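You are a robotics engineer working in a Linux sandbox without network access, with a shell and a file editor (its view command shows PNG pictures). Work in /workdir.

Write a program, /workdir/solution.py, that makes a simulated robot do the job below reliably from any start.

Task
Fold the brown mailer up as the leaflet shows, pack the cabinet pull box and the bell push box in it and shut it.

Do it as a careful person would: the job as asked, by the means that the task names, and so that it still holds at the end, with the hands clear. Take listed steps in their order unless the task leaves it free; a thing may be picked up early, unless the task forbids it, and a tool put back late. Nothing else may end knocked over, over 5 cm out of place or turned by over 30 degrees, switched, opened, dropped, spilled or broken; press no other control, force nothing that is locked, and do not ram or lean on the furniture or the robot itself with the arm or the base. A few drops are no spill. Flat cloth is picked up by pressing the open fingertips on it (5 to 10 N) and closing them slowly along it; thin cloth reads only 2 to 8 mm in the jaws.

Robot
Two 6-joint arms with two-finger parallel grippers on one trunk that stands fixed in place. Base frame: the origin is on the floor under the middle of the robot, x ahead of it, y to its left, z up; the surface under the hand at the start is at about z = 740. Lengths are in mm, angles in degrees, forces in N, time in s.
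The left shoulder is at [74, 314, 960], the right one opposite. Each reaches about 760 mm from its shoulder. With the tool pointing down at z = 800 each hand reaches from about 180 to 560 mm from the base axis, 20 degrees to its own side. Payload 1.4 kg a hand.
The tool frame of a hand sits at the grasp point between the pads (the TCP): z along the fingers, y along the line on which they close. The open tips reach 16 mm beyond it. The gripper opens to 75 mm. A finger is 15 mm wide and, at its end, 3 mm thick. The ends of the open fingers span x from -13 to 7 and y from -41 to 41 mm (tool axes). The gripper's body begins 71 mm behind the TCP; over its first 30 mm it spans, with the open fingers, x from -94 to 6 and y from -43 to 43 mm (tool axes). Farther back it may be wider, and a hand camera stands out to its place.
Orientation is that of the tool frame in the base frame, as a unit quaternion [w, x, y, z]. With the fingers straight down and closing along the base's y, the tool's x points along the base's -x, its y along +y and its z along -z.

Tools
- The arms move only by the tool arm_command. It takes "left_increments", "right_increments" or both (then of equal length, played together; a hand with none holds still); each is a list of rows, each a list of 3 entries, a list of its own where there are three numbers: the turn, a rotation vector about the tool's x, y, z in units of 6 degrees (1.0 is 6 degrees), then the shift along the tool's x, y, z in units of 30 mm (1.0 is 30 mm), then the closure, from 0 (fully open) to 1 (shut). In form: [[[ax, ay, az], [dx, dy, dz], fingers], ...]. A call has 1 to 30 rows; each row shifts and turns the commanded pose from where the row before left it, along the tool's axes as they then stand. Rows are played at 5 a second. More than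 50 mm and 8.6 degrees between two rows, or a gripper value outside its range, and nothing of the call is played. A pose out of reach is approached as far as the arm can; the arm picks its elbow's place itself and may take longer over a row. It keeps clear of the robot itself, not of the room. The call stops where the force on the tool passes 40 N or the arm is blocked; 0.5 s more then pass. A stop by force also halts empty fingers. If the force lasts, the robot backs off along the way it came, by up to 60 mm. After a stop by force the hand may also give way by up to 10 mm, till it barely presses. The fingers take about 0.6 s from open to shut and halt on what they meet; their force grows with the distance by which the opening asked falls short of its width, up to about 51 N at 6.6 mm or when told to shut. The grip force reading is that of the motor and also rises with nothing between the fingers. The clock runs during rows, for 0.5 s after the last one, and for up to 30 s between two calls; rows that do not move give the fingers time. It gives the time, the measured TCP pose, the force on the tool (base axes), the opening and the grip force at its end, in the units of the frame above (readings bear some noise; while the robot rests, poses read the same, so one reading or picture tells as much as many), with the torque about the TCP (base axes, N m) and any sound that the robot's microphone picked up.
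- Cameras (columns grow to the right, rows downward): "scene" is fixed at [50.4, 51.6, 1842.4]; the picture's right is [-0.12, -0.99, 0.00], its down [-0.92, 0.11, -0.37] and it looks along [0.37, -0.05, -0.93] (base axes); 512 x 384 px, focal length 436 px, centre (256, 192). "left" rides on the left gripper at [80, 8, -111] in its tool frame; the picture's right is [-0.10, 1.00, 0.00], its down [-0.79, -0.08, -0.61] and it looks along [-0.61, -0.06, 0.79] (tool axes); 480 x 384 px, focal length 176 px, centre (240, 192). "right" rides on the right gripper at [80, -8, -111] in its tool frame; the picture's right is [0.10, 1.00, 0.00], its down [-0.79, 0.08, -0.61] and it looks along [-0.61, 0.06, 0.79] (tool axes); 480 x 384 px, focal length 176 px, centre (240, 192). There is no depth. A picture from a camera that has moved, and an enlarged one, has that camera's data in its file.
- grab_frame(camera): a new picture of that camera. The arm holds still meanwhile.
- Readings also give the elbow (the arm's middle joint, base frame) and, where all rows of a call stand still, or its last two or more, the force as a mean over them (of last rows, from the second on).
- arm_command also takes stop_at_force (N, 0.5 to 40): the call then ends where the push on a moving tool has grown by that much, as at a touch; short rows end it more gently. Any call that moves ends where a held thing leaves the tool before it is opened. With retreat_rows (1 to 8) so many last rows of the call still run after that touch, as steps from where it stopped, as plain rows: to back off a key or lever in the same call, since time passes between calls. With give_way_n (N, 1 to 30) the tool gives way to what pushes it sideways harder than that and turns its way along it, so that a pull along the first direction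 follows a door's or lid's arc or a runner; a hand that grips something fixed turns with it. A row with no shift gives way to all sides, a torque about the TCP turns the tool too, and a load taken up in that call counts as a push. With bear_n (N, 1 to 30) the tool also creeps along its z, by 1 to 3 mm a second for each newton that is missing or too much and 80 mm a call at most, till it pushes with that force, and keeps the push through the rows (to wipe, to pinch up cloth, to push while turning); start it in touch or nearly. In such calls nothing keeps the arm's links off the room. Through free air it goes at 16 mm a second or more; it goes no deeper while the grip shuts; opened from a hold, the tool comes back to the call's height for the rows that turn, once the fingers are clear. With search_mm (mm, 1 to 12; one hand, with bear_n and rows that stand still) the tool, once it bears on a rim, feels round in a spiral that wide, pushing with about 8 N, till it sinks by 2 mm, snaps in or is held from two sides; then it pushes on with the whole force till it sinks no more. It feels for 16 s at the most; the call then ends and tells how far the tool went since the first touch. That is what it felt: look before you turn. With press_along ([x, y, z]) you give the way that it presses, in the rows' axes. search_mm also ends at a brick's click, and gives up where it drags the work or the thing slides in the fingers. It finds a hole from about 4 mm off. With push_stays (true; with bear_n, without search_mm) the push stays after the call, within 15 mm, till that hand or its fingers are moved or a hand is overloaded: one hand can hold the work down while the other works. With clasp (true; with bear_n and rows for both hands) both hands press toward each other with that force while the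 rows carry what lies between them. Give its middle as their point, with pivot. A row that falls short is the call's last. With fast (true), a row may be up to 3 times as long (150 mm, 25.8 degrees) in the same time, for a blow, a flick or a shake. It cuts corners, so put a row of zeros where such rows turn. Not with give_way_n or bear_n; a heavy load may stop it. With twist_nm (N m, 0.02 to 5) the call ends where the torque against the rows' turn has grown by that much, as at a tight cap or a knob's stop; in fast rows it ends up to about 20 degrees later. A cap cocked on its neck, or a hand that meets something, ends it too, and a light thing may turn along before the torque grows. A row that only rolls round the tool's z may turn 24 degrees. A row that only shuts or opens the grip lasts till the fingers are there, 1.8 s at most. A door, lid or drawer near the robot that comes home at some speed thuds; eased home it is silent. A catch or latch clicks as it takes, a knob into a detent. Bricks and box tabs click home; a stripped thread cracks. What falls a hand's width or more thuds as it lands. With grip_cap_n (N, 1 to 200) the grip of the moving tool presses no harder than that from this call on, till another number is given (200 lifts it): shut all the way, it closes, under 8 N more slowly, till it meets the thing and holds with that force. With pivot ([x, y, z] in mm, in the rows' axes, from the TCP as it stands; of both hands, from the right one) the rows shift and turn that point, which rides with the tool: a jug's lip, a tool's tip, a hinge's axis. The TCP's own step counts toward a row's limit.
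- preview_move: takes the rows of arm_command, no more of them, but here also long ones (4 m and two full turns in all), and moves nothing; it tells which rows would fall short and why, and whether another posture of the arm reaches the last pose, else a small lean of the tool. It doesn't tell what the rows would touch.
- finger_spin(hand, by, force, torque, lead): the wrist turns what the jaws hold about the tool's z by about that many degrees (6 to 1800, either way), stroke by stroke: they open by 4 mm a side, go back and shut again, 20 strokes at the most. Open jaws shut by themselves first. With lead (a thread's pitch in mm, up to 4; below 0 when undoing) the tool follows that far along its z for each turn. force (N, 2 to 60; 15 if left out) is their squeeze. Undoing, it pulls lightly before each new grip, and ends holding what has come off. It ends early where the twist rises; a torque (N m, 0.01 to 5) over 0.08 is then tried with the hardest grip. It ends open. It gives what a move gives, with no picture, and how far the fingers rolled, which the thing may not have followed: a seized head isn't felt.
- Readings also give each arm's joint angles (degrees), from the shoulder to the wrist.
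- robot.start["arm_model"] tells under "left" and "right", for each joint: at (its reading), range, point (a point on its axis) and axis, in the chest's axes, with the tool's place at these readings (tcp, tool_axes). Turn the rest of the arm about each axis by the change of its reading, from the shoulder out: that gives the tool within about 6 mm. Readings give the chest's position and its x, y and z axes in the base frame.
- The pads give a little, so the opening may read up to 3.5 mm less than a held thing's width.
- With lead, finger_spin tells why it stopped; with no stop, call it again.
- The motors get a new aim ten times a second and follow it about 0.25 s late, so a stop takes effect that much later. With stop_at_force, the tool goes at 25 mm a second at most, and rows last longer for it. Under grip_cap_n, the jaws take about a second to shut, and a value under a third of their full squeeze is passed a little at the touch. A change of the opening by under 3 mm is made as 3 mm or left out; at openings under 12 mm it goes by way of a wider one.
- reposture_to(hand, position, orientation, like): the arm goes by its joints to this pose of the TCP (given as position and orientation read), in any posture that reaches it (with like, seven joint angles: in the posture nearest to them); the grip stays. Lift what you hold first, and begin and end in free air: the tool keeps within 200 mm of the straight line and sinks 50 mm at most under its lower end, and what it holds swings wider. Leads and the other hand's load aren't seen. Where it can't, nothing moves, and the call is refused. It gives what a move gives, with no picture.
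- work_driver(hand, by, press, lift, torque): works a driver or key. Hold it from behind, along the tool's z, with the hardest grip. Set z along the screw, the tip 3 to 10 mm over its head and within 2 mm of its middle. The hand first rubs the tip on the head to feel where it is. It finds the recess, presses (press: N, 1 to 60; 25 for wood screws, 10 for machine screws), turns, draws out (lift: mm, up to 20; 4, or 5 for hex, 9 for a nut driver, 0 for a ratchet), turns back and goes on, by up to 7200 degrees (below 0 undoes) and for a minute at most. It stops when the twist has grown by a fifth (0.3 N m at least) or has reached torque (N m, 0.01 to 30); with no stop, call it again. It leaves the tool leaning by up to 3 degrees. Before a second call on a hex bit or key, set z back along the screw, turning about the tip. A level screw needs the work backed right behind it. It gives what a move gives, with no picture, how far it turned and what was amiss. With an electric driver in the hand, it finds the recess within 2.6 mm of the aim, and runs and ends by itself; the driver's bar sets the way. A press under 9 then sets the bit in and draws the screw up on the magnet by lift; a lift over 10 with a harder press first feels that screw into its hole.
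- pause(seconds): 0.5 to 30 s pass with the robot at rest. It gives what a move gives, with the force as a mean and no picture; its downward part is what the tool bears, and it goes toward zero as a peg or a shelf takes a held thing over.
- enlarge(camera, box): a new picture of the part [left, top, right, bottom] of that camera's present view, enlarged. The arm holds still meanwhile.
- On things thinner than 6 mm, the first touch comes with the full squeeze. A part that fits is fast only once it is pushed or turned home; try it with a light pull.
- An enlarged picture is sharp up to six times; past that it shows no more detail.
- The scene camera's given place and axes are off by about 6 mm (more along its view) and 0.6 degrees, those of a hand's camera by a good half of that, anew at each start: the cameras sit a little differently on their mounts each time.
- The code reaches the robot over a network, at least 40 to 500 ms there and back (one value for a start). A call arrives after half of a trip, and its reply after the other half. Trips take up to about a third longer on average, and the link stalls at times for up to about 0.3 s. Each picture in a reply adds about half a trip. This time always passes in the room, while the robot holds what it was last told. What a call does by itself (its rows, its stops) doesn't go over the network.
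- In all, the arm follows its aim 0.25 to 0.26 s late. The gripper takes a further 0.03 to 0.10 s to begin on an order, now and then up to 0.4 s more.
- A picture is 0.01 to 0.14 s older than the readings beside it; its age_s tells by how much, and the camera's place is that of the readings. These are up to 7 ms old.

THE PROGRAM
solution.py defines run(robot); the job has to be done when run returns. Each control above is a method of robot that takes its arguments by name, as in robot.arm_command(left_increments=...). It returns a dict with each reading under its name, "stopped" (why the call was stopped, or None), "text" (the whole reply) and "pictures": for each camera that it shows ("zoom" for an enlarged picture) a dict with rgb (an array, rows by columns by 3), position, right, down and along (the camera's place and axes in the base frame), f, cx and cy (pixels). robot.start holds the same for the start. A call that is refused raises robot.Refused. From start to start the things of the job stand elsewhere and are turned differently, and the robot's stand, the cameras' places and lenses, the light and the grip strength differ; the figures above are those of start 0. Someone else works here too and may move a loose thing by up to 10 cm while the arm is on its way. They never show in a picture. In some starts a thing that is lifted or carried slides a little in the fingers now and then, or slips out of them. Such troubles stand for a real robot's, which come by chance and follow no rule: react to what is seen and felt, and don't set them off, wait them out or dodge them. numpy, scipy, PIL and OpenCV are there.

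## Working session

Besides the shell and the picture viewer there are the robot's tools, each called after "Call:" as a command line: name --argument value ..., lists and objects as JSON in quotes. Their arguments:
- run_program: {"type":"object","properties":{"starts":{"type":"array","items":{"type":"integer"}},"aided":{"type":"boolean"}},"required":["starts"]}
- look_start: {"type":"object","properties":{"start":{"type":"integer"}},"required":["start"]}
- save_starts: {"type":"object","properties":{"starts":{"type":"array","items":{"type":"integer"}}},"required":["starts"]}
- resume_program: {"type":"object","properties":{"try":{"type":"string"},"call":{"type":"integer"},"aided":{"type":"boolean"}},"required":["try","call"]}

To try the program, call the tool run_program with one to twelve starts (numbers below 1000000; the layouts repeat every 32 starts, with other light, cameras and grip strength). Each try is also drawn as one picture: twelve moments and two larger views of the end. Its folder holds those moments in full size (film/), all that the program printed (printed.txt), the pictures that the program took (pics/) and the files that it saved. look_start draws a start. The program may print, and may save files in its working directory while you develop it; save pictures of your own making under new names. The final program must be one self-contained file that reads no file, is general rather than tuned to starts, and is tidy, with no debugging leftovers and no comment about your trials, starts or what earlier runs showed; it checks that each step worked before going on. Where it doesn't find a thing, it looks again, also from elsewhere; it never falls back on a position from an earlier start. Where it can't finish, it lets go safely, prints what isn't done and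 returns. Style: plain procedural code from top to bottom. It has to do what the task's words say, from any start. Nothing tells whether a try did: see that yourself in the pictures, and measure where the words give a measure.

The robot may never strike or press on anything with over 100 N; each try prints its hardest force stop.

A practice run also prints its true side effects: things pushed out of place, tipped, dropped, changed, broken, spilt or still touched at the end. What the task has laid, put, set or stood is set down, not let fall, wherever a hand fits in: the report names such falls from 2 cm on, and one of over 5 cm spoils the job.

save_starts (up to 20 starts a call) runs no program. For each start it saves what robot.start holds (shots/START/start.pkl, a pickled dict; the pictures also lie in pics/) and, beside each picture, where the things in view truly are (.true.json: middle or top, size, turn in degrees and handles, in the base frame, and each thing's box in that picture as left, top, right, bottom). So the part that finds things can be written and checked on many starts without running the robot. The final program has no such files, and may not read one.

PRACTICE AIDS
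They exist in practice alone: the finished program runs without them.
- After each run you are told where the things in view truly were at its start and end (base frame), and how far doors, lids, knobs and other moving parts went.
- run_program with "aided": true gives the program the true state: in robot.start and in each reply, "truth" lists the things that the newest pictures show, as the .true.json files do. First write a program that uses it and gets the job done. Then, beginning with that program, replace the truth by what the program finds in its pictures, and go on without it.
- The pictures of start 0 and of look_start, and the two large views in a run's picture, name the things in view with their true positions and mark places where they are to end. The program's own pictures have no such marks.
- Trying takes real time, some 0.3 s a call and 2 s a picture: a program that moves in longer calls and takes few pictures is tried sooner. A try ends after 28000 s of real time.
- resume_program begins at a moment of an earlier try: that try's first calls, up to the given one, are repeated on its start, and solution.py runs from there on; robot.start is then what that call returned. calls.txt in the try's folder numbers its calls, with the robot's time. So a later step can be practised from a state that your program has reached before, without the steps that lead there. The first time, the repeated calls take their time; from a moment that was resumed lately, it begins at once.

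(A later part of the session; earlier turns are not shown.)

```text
truly, at the end (base frame, mm): brown mailer middle [437.0, -13.0, 741.0], turned -84.0 degrees; cabinet pull box middle [474.0, -14.0, 753.0], turned -84.0 degrees; brown mailer inside top [441.0, -12.0, 743.0], turned -84.0 degrees; bell push box middle [427.0, -22.0, 753.0], turned 96.0 degrees; brown mailer left wall top middle [427.0, 82.0, 809.0], turned to 86.1 degrees (shut 90.0, open 0.0); brown mailer right wall top middle [447.0, -107.0, 808.0], turned to 90.9 degrees (shut 90.0, open 0.0); brown mailer left front ear middle [393.0, 78.0, 774.0], turned to 89.5 degrees (shut 90.0, open 0.0); brown mailer right front ear middle [413.0, -111.0, 774.0], turned to 89.5 degrees (shut 90.0, open 0.0); brown mailer left lid wing middle [429.0, 72.0, 781.0], turned to 95.1 degrees (shut 90.0, open 0.0); brown mailer left outer wall middle [427.0, 85.0, 775.0], turned to 89.6 degrees (shut 90.0, open 0.0); brown mailer left inner wall middle [427.0, 78.0, 776.0], turned to 93.3 degrees (shut 90.0, open 0.0); brown mailer right lid wing middle [447.0, -97.0, 781.0], turned to 94.9 degrees (shut 90.0, open 0.0); brown mailer right outer wall middle [448.0, -111.0, 775.0], turned to 89.6 degrees (shut 90.0, open 0.0); brown mailer right inner wall middle [447.0, -103.0, 775.0], turned to 88.5 degrees (shut 90.0, open 0.0); brown mailer lid middle [438.0, -13.0, 806.0], turned to 91.1 degrees (shut 90.0, open 0.0); brown mailer front wall middle [376.0, -19.0, 775.0], turned to 89.3 degrees (shut 90.0, open 0.0)
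truly, parts that move: brown mailer right outer wall turns from 90 (shut) to 0 (open) degrees: 0 at the start, 0 to 90.4 on the way, 89.6 at the end; brown mailer right wall top turns from 90 (shut) to 0 (open) degrees: 0 at the start, 0 to 98.7 on the way, 90.9 at the end; brown mailer right inner wall turns from 90 (shut) to 0 (open) degrees: 0 at the start, 0 to 99.4 on the way, 88.5 at the end; brown mailer right back ear turns from 90 (shut) to 0 (open) degrees: 0 at the start, -1.1 to 172 on the way, 89.6 at the end; brown mailer right front ear turns from 90 (shut) to 0 (open) degrees: -0 at the start, -76 to 164.1 on the way, 89.5 at the end; brown mailer back wall turns from 90 (shut) to 0 (open) degrees: -0 at the start, -0 to 140.1 on the way, 91.1 at the end; brown mailer front wall turns from 90 (shut) to 0 (open) degrees: 0 at the start, 0 to 160.5 on the way, 89.3 at the end; brown mailer right lid wing turns from 90 (shut) to 0 (open) degrees: 0 at the start, 0 to 168.3 on the way, 94.9 at the end
Trying again to set the cabinet pull box aside: the left hand is held up
Done: the mailer is folded up and shut, with both boxes in it.

start 285: the program ran to its end; ended at 1720 s after 871 calls; force stops 0; side effects: none; picture: runs/072_start285/film.png
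truly, at the start (base frame, mm): brown mailer middle [492.0, 73.0, 741.0], turned 94.0 degrees; cabinet pull box middle [418.0, 351.0, 750.0], turned 30.0 degrees; brown mailer inside top [488.0, 72.0, 743.0], turned 94.0 degrees; bell push box middle [342.0, -195.0, 750.0], turned -144.0 degrees; brown mailer left lid wing middle [311.0, -53.0, 741.0], turned to 0.0 degrees (shut 90.0, open 0.0); brown mailer tuck flap middle [214.0, 52.0, 741.0], turned to -0.0 degrees (shut 90.0, open 0.0); brown mailer lid middle [304.0, 59.0, 741.0], turned to -0.0 degrees (shut 90.0, open 0.0); brown mailer left back ear middle [407.0, -56.0, 741.0], turned to 0.0 degrees (shut 90.0, open 0.0); brown mailer back wall middle [397.0, 66.0, 741.0], turned to -0.0 degrees (shut 90.0, open 0.0); brown mailer left outer wall middle [501.0, -59.0, 741.0], turned to 0.0 degrees (shut 90.0, open 0.0); brown mailer right lid wing middle [295.0, 171.0, 741.0], turned to 0.0 degrees (shut 90.0, open 0.0); brown mailer left wall top middle [504.0, -96.0, 741.0], turned to 0.0 degrees (shut 90.0, open 0.0); brown mailer left inner wall middle [507.0, -132.0, 741.0], turned to 0.0 degrees (shut 90.0, open 0.0); brown mailer right back ear middle [389.0, 188.0, 741.0], turned to 0.0 degrees (shut 90.0, open 0.0); brown mailer right inner wall middle [477.0, 277.0, 741.0], turned to 0.0 degrees (shut 90.0, open 0.0); brown mailer right wall top middle [479.0, 241.0, 741.0], turned to 0.0 degrees (shut 90.0, open 0.0)
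truly, at the end (base frame, mm): brown mailer middle [426.0, -29.0, 741.0], turned -87.0 degrees; cabinet pull box middle [463.0, -28.0, 753.0], turned -87.0 degrees; brown mailer inside top [430.0, -29.0, 743.0], turned -87.0 degrees; bell push box middle [416.0, -37.0, 753.0], turned -87.0 degrees; brown mailer left wall top middle [421.0, 66.0, 809.0], turned to 87.1 degrees (shut 90.0, open 0.0); brown mailer right wall top middle [431.0, -124.0, 809.0], turned to 81.0 degrees (shut 90.0, open 0.0); brown mailer left front ear middle [387.0, 64.0, 774.0], turned to 89.5 degrees (shut 90.0, open 0.0); brown mailer left lid wing middle [422.0, 56.0, 781.0], turned to 93.9 degrees (shut 90.0, open 0.0); brown mailer right front ear middle [397.0, -126.0, 774.0], turned to 89.6 degrees (shut 90.0, open 0.0); brown mailer left outer wall middle [421.0, 69.0, 775.0], turned to 89.6 degrees (shut 90.0, open 0.0); brown mailer left inner wall middle [421.0, 62.0, 776.0], turned to 92.3 degrees (shut 90.0, open 0.0); brown mailer right lid wing middle [431.0, -114.0, 781.0], turned to 94.9 degrees (shut 90.0, open 0.0); brown mailer right inner wall middle [431.0, -120.0, 777.0], turned to 98.3 degrees (shut 90.0, open 0.0); brown mailer right outer wall middle [431.0, -128.0, 775.0], turned to 89.7 degrees (shut 90.0, open 0.0); brown mailer lid middle [427.0, -29.0, 806.0], turned to 91.2 degrees (shut 90.0, open 0.0); brown mailer front wall middle [364.0, -32.0, 775.0], turned to 89.3 degrees (shut 90.0, open 0.0)
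truly, parts that move: brown mailer left lid wing turns from 90 (shut) to 0 (open) degrees: 0 at the start, -33.7 to 172 on the way, 93.9 at the end; brown mailer tuck flap turns from 90 (shut) to 0 (open) degrees: -0 at the start, -0 to 134.1 on the way, 88.5 at the end; brown mailer lid turns from 90 (shut) to 0 (open) degrees: -0 at the start, -2 to 91.2 on the way, 91.2 at the end; brown mailer left back ear turns from 90 (shut) to 0 (open) degrees: 0 at the start, -7.4 to 169.1 on the way, 89.6 at the end; brown mailer back wall turns from 90 (shut) to 0 (open) degrees: -0 at the start, -0 to 139.7 on the way, 91 at the end; brown mailer left outer wall turns from 90 (shut) to 0 (open) degrees: 0 at the start, 0 to 90.4 on the way, 89.6 at the end; brown mailer right lid wing turns from 90 (shut) to 0 (open) degrees: 0 at the start, -6.6 to 168.8 on the way, 94.9 at the end; brown mailer left wall top turns from 90 (shut) to 0 (open) degrees: 0 at the start, -0.1 to 99.6 on the way, 87.1 at the end
Trying again to pack the two boxes: stopped in row 5 (right hand): the held thing left the tool; the commanded pose is now the measured one
Done: the mailer is folded up and shut, with both boxes in it.

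start 286: the program ran to its end; ended at 1705 s after 891 calls; force stops 0; side effects: none; picture: runs/072_start286/film.png
truly, at the start (base frame, mm): brown mailer middle [391.0, 297.0, 741.0], turned -161.0 degrees; cabinet pull box middle [277.0, 515.0, 750.0], turned -12.0 degrees; brown mailer inside top [393.0, 293.0, 743.0], turned -161.0 degrees; bell push box middle [386.0, -259.0, 750.0], turned 37.0 degrees; brown mailer right front ear middle [245.0, 346.0, 741.0], turned to -0.0 degrees (shut 90.0, open 0.0); brown mailer right outer wall middle [267.0, 254.0, 741.0], turned to 0.0 degrees (shut 90.0, open 0.0); brown mailer right wall top middle [232.0, 242.0, 741.0], turned to 0.0 degrees (shut 90.0, open 0.0); brown mailer front wall middle [361.0, 387.0, 741.0], turned to 0.0 degrees (shut 90.0, open 0.0); brown mailer right inner wall middle [197.0, 231.0, 741.0], turned to 0.0 degrees (shut 90.0, open 0.0); brown mailer right back ear middle [306.0, 169.0, 741.0], turned to 0.0 degrees (shut 90.0, open 0.0); brown mailer back wall middle [422.0, 207.0, 741.0], turned to -0.0 degrees (shut 90.0, open 0.0); brown mailer left front ear middle [477.0, 425.0, 741.0], turned to -0.0 degrees (shut 90.0, open 0.0); brown mailer left outer wall middle [516.0, 340.0, 741.0], turned to 0.0 degrees (shut 90.0, open 0.0); brown mailer right lid wing middle [347.0, 82.0, 741.0], turned to 0.0 degrees (shut 90.0, open 0.0); brown mailer left wall top middle [551.0, 352.0, 741.0], turned to 0.0 degrees (shut 90.0, open 0.0); brown mailer left back ear middle [538.0, 248.0, 741.0], turned to 0.0 degrees (shut 90.0, open 0.0)
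truly, at the end (base frame, mm): brown mailer middle [392.0, -14.0, 741.0], turned -88.0 degrees; cabinet pull box middle [429.0, -14.0, 753.0], turned -88.0 degrees; brown mailer inside top [396.0, -14.0, 743.0], turned -88.0 degrees; bell push box middle [381.0, -21.0, 753.0], turned 92.0 degrees; brown mailer left wall top middle [388.0, 81.0, 809.0], turned to 88.2 degrees (shut 90.0, open 0.0); brown mailer right wall top middle [395.0, -109.0, 809.0], turned to 81.9 degrees (shut 90.0, open 0.0); brown mailer left front ear middle [354.0, 80.0, 774.0], turned to 89.6 degrees (shut 90.0, open 0.0); brown mailer right front ear middle [361.0, -111.0, 774.0], turned to 89.6 degrees (shut 90.0, open 0.0); brown mailer left lid wing middle [389.0, 70.0, 781.0], turned to 95.2 degrees (shut 90.0, open 0.0); brown mailer left outer wall middle [388.0, 84.0, 775.0], turned to 89.6 degrees (shut 90.0, open 0.0); brown mailer right lid wing middle [395.0, -99.0, 781.0], turned to 95.1 degrees (shut 90.0, open 0.0); brown mailer left inner wall middle [389.0, 77.0, 776.0], turned to 91.2 degrees (shut 90.0, open 0.0); brown mailer right inner wall middle [395.0, -106.0, 776.0], turned to 97.5 degrees (shut 90.0, open 0.0); brown mailer right outer wall middle [395.0, -113.0, 775.0], turned to 89.6 degrees (shut 90.0, open 0.0); brown mailer lid middle [392.0, -14.0, 806.0], turned to 91.1 degrees (shut 90.0, open 0.0); brown mailer front wall middle [330.0, -16.0, 775.0], turned to 89.2 degrees (shut 90.0, open 0.0)
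truly, parts that move: brown mailer right front ear turns from 90 (shut) to 0 (open) degrees: -0 at the start, -77.7 to 172 on the way, 89.6 at the end; brown mailer right outer wall turns from 90 (shut) to 0 (open) degrees: 0 at the start, 0 to 90.6 on the way, 89.6 at the end; brown mailer right wall top turns from 90 (shut) to 0 (open) degrees: 0 at the start, 0 to 98.9 on the way, 81.9 at the end; brown mailer front wall turns from 90 (shut) to 0 (open) degrees: 0 at the start, 0 to 161.1 on the way, 89.2 at the end; brown mailer right inner wall turns from 90 (shut) to 0 (open) degrees: 0 at the start, 0 to 108.7 on the way, 97.5 at the end; brown mailer right back ear turns from 90 (shut) to 0 (open) degrees: 0 at the start, -1.2 to 170.6 on the way, 89.6 at the end; brown mailer back wall turns from 90 (shut) to 0 (open) degrees: -0 at the start, -0 to 140.2 on the way, 91.1 at the end; brown mailer left front ear turns from 90 (shut) to 0 (open) degrees: -0 at the start, -78.2 to 172 on the way, 89.6 at the end
Trying again to set the cabinet pull box aside: stopped in row 7 (left hand): the held thing left the tool; the commanded pose is now the measured one
Trying again to pack the two boxes: the bell push box is not in the fingers
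Trying again to shut the lid: the mailer has been moved
Done: the mailer is folded up and shut, with both boxes in it.

start 287: the program ran to its end; ended at 1406 s after 817 calls; force stops 0; side effects: none; picture: runs/072_start287/film.png
truly, at the start (base frame, mm): brown mailer middle [382.0, 57.0, 741.0], turned -92.0 degrees; cabinet pull box middle [458.0, 506.0, 750.0], turned -18.0 degrees; brown mailer inside top [386.0, 57.0, 743.0], turned -92.0 degrees; bell push box middle [420.0, -311.0, 750.0], turned 102.0 degrees; brown mailer right front ear middle [284.0, -63.0, 741.0], turned to -0.0 degrees (shut 90.0, open 0.0); brown mailer right wall top middle [377.0, -112.0, 741.0], turned to 0.0 degrees (shut 90.0, open 0.0); brown mailer right outer wall middle [378.0, -75.0, 741.0], turned to 0.0 degrees (shut 90.0, open 0.0); brown mailer right inner wall middle [375.0, -148.0, 741.0], turned to 0.0 degrees (shut 90.0, open 0.0); brown mailer right back ear middle [472.0, -68.0, 741.0], turned to 0.0 degrees (shut 90.0, open 0.0); brown mailer front wall middle [287.0, 60.0, 741.0], turned to 0.0 degrees (shut 90.0, open 0.0); brown mailer left front ear middle [292.0, 182.0, 741.0], turned to -0.0 degrees (shut 90.0, open 0.0); brown mailer left wall top middle [387.0, 226.0, 741.0], turned to 0.0 degrees (shut 90.0, open 0.0); brown mailer left inner wall middle [388.0, 262.0, 741.0], turned to 0.0 degrees (shut 90.0, open 0.0); brown mailer left outer wall middle [386.0, 189.0, 741.0], turned to 0.0 degrees (shut 90.0, open 0.0); brown mailer back wall middle [477.0, 54.0, 741.0], turned to -0.0 degrees (shut 90.0, open 0.0); brown mailer left back ear middle [479.0, 176.0, 741.0], turned to 0.0 degrees (shut 90.0, open 0.0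)
truly, at the end (base frame, mm): brown mailer middle [425.0, -21.0, 741.0], turned -84.0 degrees; cabinet pull box middle [460.0, -20.0, 753.0], turned -83.0 degrees; brown mailer inside top [429.0, -20.0, 743.0], turned -84.0 degrees; bell push box middle [413.0, -33.0, 753.0], turned 96.0 degrees; brown mailer left wall top middle [415.0, 74.0, 809.0], turned to 81.6 degrees (shut 90.0, open 0.0); brown mailer right wall top middle [434.0, -116.0, 809.0], turned to 81.9 degrees (shut 90.0, open 0.0); brown mailer right front ear middle [400.0, -119.0, 774.0], turned to 89.6 degrees (shut 90.0, open 0.0); brown mailer left front ear middle [381.0, 70.0, 774.0], turned to 89.6 degrees (shut 90.0, open 0.0); brown mailer left lid wing middle [417.0, 64.0, 781.0], turned to 94.2 degrees (shut 90.0, open 0.0); brown mailer right lid wing middle [435.0, -106.0, 781.0], turned to 92.6 degrees (shut 90.0, open 0.0); brown mailer left outer wall middle [414.0, 77.0, 775.0], turned to 89.6 degrees (shut 90.0, open 0.0); brown mailer left inner wall middle [415.0, 70.0, 776.0], turned to 97.7 degrees (shut 90.0, open 0.0); brown mailer right inner wall middle [434.0, -112.0, 776.0], turned to 97.5 degrees (shut 90.0, open 0.0); brown mailer right outer wall middle [435.0, -119.0, 775.0], turned to 89.6 degrees (shut 90.0, open 0.0); brown mailer lid middle [425.0, -21.0, 806.0], turned to 91.5 degrees (shut 90.0, open 0.0); brown mailer front wall middle [363.0, -27.0, 775.0], turned to 89.4 degrees (shut 90.0, open 0.0)
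truly, parts that move: brown mailer right front ear turns from 90 (shut) to 0 (open) degrees: -0 at the start, -74.5 to 172 on the way, 89.6 at the end; brown mailer right wall top turns from 90 (shut) to 0 (open) degrees: 0 at the start, 0 to 98.4 on the way, 81.9 at the end; brown mailer right outer wall turns from 90 (shut) to 0 (open) degrees: 0 at the start, 0 to 90.6 on the way, 89.6 at the end; brown mailer right inner wall turns from 90 (shut) to 0 (open) degrees: 0 at the start, 0 to 108.9 on the way, 97.5 at the end; brown mailer right back ear turns from 90 (shut) to 0 (open) degrees: 0 at the start, -1.2 to 172 on the way, 89.6 at the end; brown mailer front wall turns from 90 (shut) to 0 (open) degrees: 0 at the start, 0 to 160.5 on the way, 89.4 at the end; brown mailer left front ear turns from 90 (shut) to 0 (open) degrees: -0 at the start, -76.3 to 167.6 on the way, 89.6 at the end; brown mailer left wall top turns from 90 (shut) to 0 (open) degrees: 0 at the start, -0.2 to 99.1 on the way, 81.6 at the end
Done: the mailer is folded up and shut, with both boxes in it.
```

```bash
cd /workdir && cmp solution.py dev/final_072.py && echo same && wc -l solution.py && cat lf.py && ls runs | tail -15
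```

```text
same
2070 solution.py
import numpy as np, glob, cv2, sys
def shifts(d):
    f=sorted(glob.glob(d+'/film/*.png'))
    a=cv2.imread(f[0],0); orb=cv2.ORB_create(2500,fastThreshold=10)
    m=(cv2.erode(cv2.morphologyEx(((a>175)).astype(np.uint8),cv2.MORPH_CLOSE,np.ones((25,25))),np.ones((5,5)))*255); m[:,:330]=0
    k0,d0=orb.detectAndCompute(a,m); out=[]
    for x in f[1:]:
        b=cv2.imread(x,0); k1,d1=orb.detectAndCompute(b,None)
        ms=[q for q in cv2.BFMatcher(cv2.NORM_HAMMING,True).match(d0,d1) if q.distance<50]
        if len(ms)<8: out.append('?'); continue
        A=np.float32([k0[q.queryIdx].pt for q in ms]); B=np.float32([k1[q.trainIdx].pt for q in ms])
        T,inl=cv2.estimateAffine2D(A,B,ransacReprojThreshold=2.5)
        v=(B-A)[inl[:,0]>0]
        out.append(f"{x.split('_')[-1][:-4]}:{np.linalg.norm(v,axis=1).mean():.0f}")
    return ' '.join(out)
for d in sys.argv[1:]: print(d,shifts('runs/'+d))
069_start190
070_start190
071_start190
072_start258
072_start261
072_start262
072_start264
072_start265
072_start266
072_start273
072_start279
072_start280
072_start285
072_start286
072_start287
```

```bash
cd /workdir && python3 lf.py 072_start258 072_start261 072_start262 072_start264 072_start265 072_start266 072_start273 072_start279 072_start280 072_start285 072_start286 072_start287 2>&1 | cut -c1-260
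```

```text
072_start258 57s:1 97s:1 157s:1 221s:1 353s:1 494s:1 717s:1 841s:1 1041s:1 1217s:1 1436s:0
072_start261 53s:1 91s:1 150s:1 239s:1 379s:0 532s:1 739s:1 910s:1 1121s:1 1314s:1 1576s:0
072_start262 62s:1 94s:1 155s:0 246s:1 348s:1 542s:1 705s:1 867s:1 1074s:1 1257s:1 1482s:0
072_start264 49s:1 91s:1 148s:1 245s:1 358s:1 556s:1 726s:1 897s:1 1105s:1 1298s:1 1567s:0
072_start265 65s:1 102s:1 162s:1 226s:1 377s:1 524s:1 760s:1 891s:1 1102s:1 1294s:1 1578s:0
072_start266 64s:1 100s:1 157s:1 248s:1 349s:1 546s:1 711s:1 876s:1 1085s:1 1269s:1 1513s:0
072_start273 42s:1 100s:1 145s:1 233s:1 331s:1 515s:1 713s:1 877s:1 1026s:1 1266s:1 1462s:0
072_start279 48s:1 86s:1 143s:1 236s:1 336s:1 521s:1 679s:1 838s:1 1031s:1 1206s:1 1481s:0
072_start280 62s:0 93s:0 154s:0 216s:1 356s:1 501s:1 721s:1 844s:1 1041s:1 1220s:1 1433s:0
072_start285 55s:1 109s:1 157s:1 245s:1 397s:1 614s:1 798s:1 984s:1 1151s:1 1418s:1 1720s:0
072_start286 50s:1 101s:1 162s:1 257s:1 412s:1 571s:1 746s:1 922s:1 1138s:1 1403s:1 1705s:0
072_start287 42s:6 93s:2 134s:37 221s:19 323s:1 503s:1 690s:144 854s:1 998s:159 1230s:27 1406s:11
```

```bash
cd /workdir && python3 - <<'E'
import glob, cv2, numpy as np
f=sorted(glob.glob('runs/072_start287/film/*.png'))
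print(f)
a=cv2.imread(f[0]); b=cv2.imread(f[-1]); print(a.shape,b.shape)
cv2.imwrite('/tmp/lf287.png',np.hstack([a,b]))
E
for s in 262 265; do ls runs/072_start$s; ls runs/072_start$s/film; ls runs/072_start$s/pics | grep png | tail -60 | tr '\n' ' '; echo; cat runs/072_start$s/printed.txt | tail -30; done
```

```text
['runs/072_start287/film/00_0s.png', 'runs/072_start287/film/01_42s.png', 'runs/072_start287/film/02_93s.png', 'runs/072_start287/film/03_134s.png', 'runs/072_start287/film/04_221s.png', 'runs/072_start287/film/05_323s.png', 'runs/072_start287/film/06_503s.png', 'runs/072_start287/film/07_690s.png', 'runs/072_start287/film/08_854s.png', 'runs/072_start287/film/09_998s.png', 'runs/072_start287/film/10_1230s.png', 'runs/072_start287/film/11_1406s.png']
(400, 640, 3) (400, 640, 3)
calls.txt
film
film.png
pics
printed.txt
solution.py
00_0s.png
01_62s.png
02_94s.png
03_155s.png
04_246s.png
05_348s.png
06_542s.png
07_705s.png
08_867s.png
09_1074s.png
10_1257s.png
11_1482s.png
350_left.png 402_zoom.png 403_zoom.png 407_right.png 464_zoom.png 465_zoom.png 468_left.png 498_zoom.png 499_zoom.png 502_right.png 533_zoom.png 534_zoom.png 537_left.png 590_zoom.png 591_zoom.png 595_right.png 647_zoom.png 648_zoom.png 651_right.png 653_right.png 664_right.png 674_right.png 676_zoom.png 677_zoom.png 680_right.png 694_right.png 696_zoom.png 697_zoom.png 700_left.png 702_left.png 709_left.png 721_right.png 724_zoom.png 725_zoom.png 728_left.png 749_right.png 751_zoom.png 752_zoom.png 755_right.png 765_zoom.png 767_zoom.png 787_zoom.png 789_zoom.png 825_zoom.png 827_zoom.png 834_zoom.png 835_zoom.png 838_left.png 849_zoom.png 851_zoom.png 872_zoom.png 874_zoom.png 886_zoom.png 887_zoom.png 890_right.png 904_zoom.png 905_zoom.png 908_right.png 944_zoom.png 945_zoom.png 
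Done: the mailer is folded up and shut, with both boxes in it.
calls.txt
film
film.png
pics
printed.txt
solution.py
00_0s.png
01_65s.png
02_102s.png
03_162s.png
04_226s.png
05_377s.png
06_524s.png
07_760s.png
08_891s.png
09_1102s.png
10_1294s.png
11_1578s.png
336_left.png 397_zoom.png 398_zoom.png 401_right.png 458_zoom.png 459_zoom.png 462_left.png 493_zoom.png 494_zoom.png 497_right.png 527_zoom.png 528_zoom.png 531_left.png 584_zoom.png 585_zoom.png 588_right.png 637_zoom.png 638_zoom.png 641_right.png 643_right.png 650_right.png 663_right.png 665_zoom.png 666_zoom.png 669_right.png 682_right.png 684_zoom.png 685_zoom.png 688_left.png 690_left.png 699_left.png 711_right.png 713_zoom.png 714_zoom.png 717_left.png 742_right.png 744_zoom.png 745_zoom.png 748_right.png 760_zoom.png 762_zoom.png 784_zoom.png 786_zoom.png 824_zoom.png 826_zoom.png 833_zoom.png 834_zoom.png 837_left.png 846_zoom.png 848_zoom.png 867_zoom.png 869_zoom.png 880_zoom.png 881_zoom.png 884_right.png 894_zoom.png 895_zoom.png 898_right.png 934_zoom.png 935_zoom.png 
Done: the mailer is folded up and shut, with both boxes in it.
```

View /tmp/lf287.png

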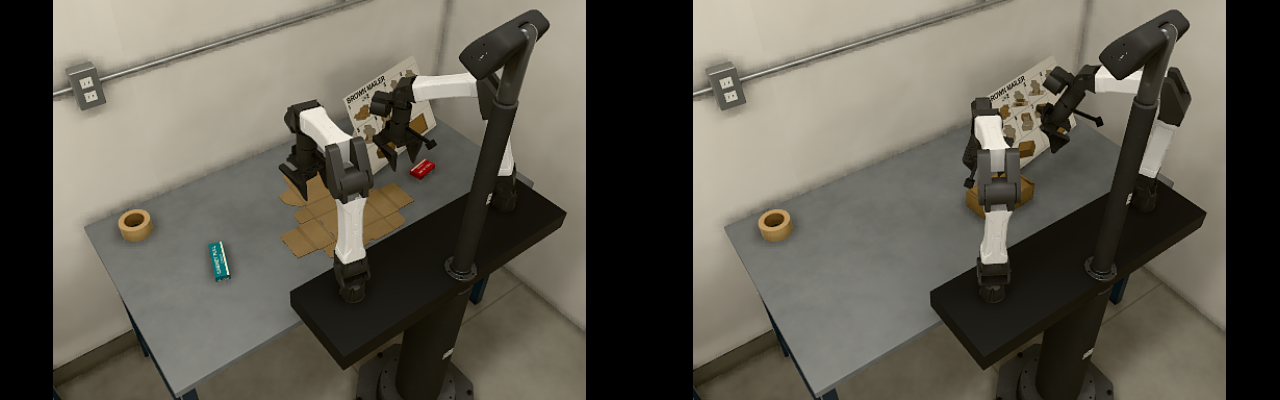

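```bash
cd /workdir && python3 - <<'E'
import cv2, numpy as np
rows=[]
for s,names in ((262,['721_right','724_zoom','749_right']),(265,['711_right','713_zoom','742_right'])):
    rows.append(np.hstack([cv2.resize(cv2.imread(f'runs/072_start{s}/pics/{n}.png'),(480,384)) for n in names]))
cv2.imwrite('/tmp/pk.png',np.vstack(rows))
E
sed -n 1,40p solution.py; grep -n -i -E "start [0-9]|trial|debug|open\(|imwrite|pickle|truth" solution.py
```

```text
"""Folds a flat mailer up, packs a cabinet pull box and a bell push box in it and shuts it.

The mailer is modelled as panels on hinges.  Its pose and the angles of its creases are found by
fitting that model to the hand cameras' pictures, and every step is repeated till a new look shows
it done.  The card springs back, so each crease is bent beyond the angle at which it has to stay.
Lengths are in mm, angles in degrees and forces in N.
"""
import numpy as np
import cv2
from scipy.optimize import least_squares
from scipy.spatial.distance import cdist
from scipy.spatial.transform import Rotation

HANDS = ('left', 'right')
SIDE = {'left': -1, 'right': 1}          # sign of X in the mailer frame
OTHER = {'left': 'right', 'right': 'left'}
UP = np.array([0.0, 0.0, 1.0])
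TABLE = 740.0


# ---------------------------------------------------------------- geometry
def unit(v):
    v = np.asarray(v, float)
    return v / np.linalg.norm(v)


def pose(R, p):
    T = np.eye(4)
    T[:3, :3], T[:3, 3] = R, p
    return T


def inv(T):
    return pose(T[:3, :3].T, -T[:3, :3].T @ T[:3, 3])


def rot(axis, degrees):
    x, y, z = unit(axis)
    K = np.array([[0, -z, y], [z, 0, -x], [-y, x, 0]])
    a = np.radians(degrees)
```

View /tmp/pk.png

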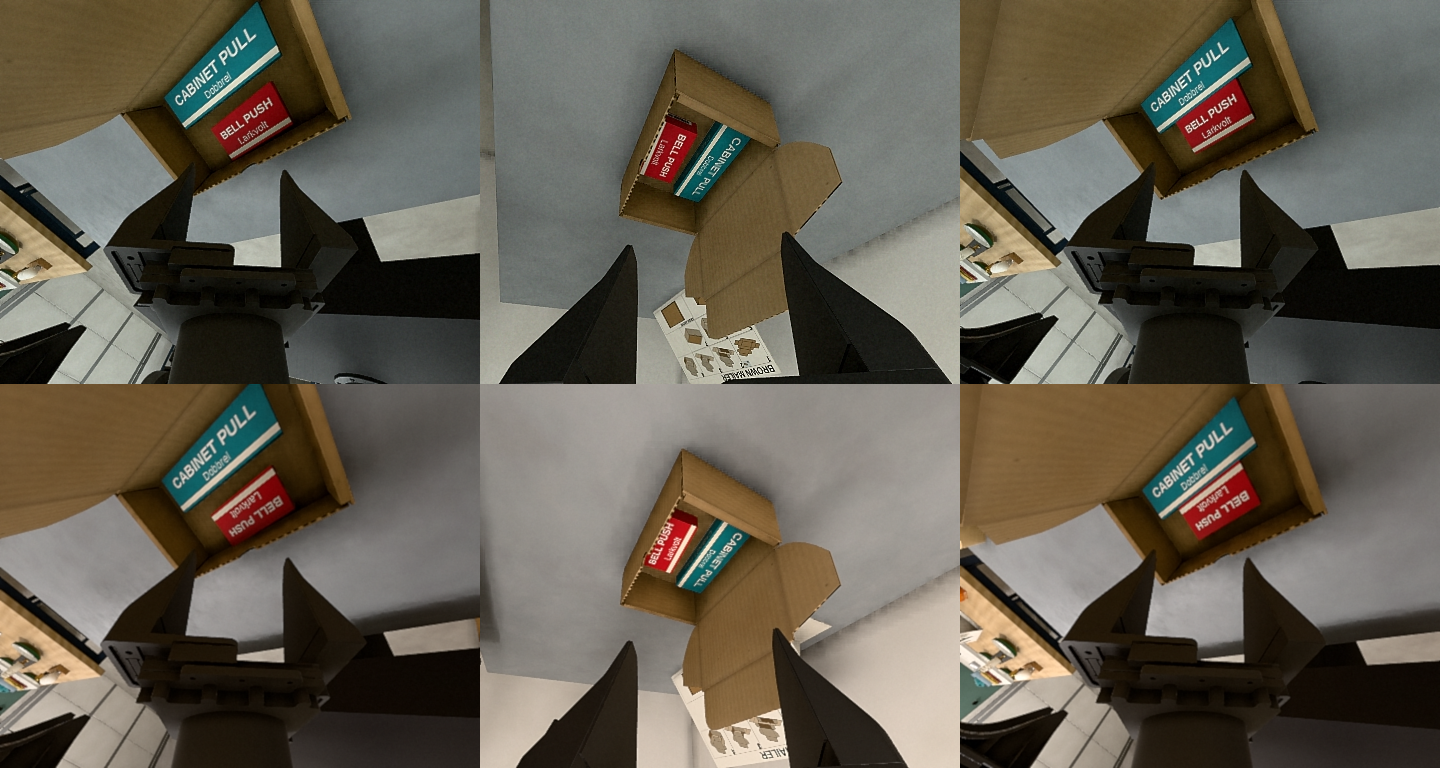

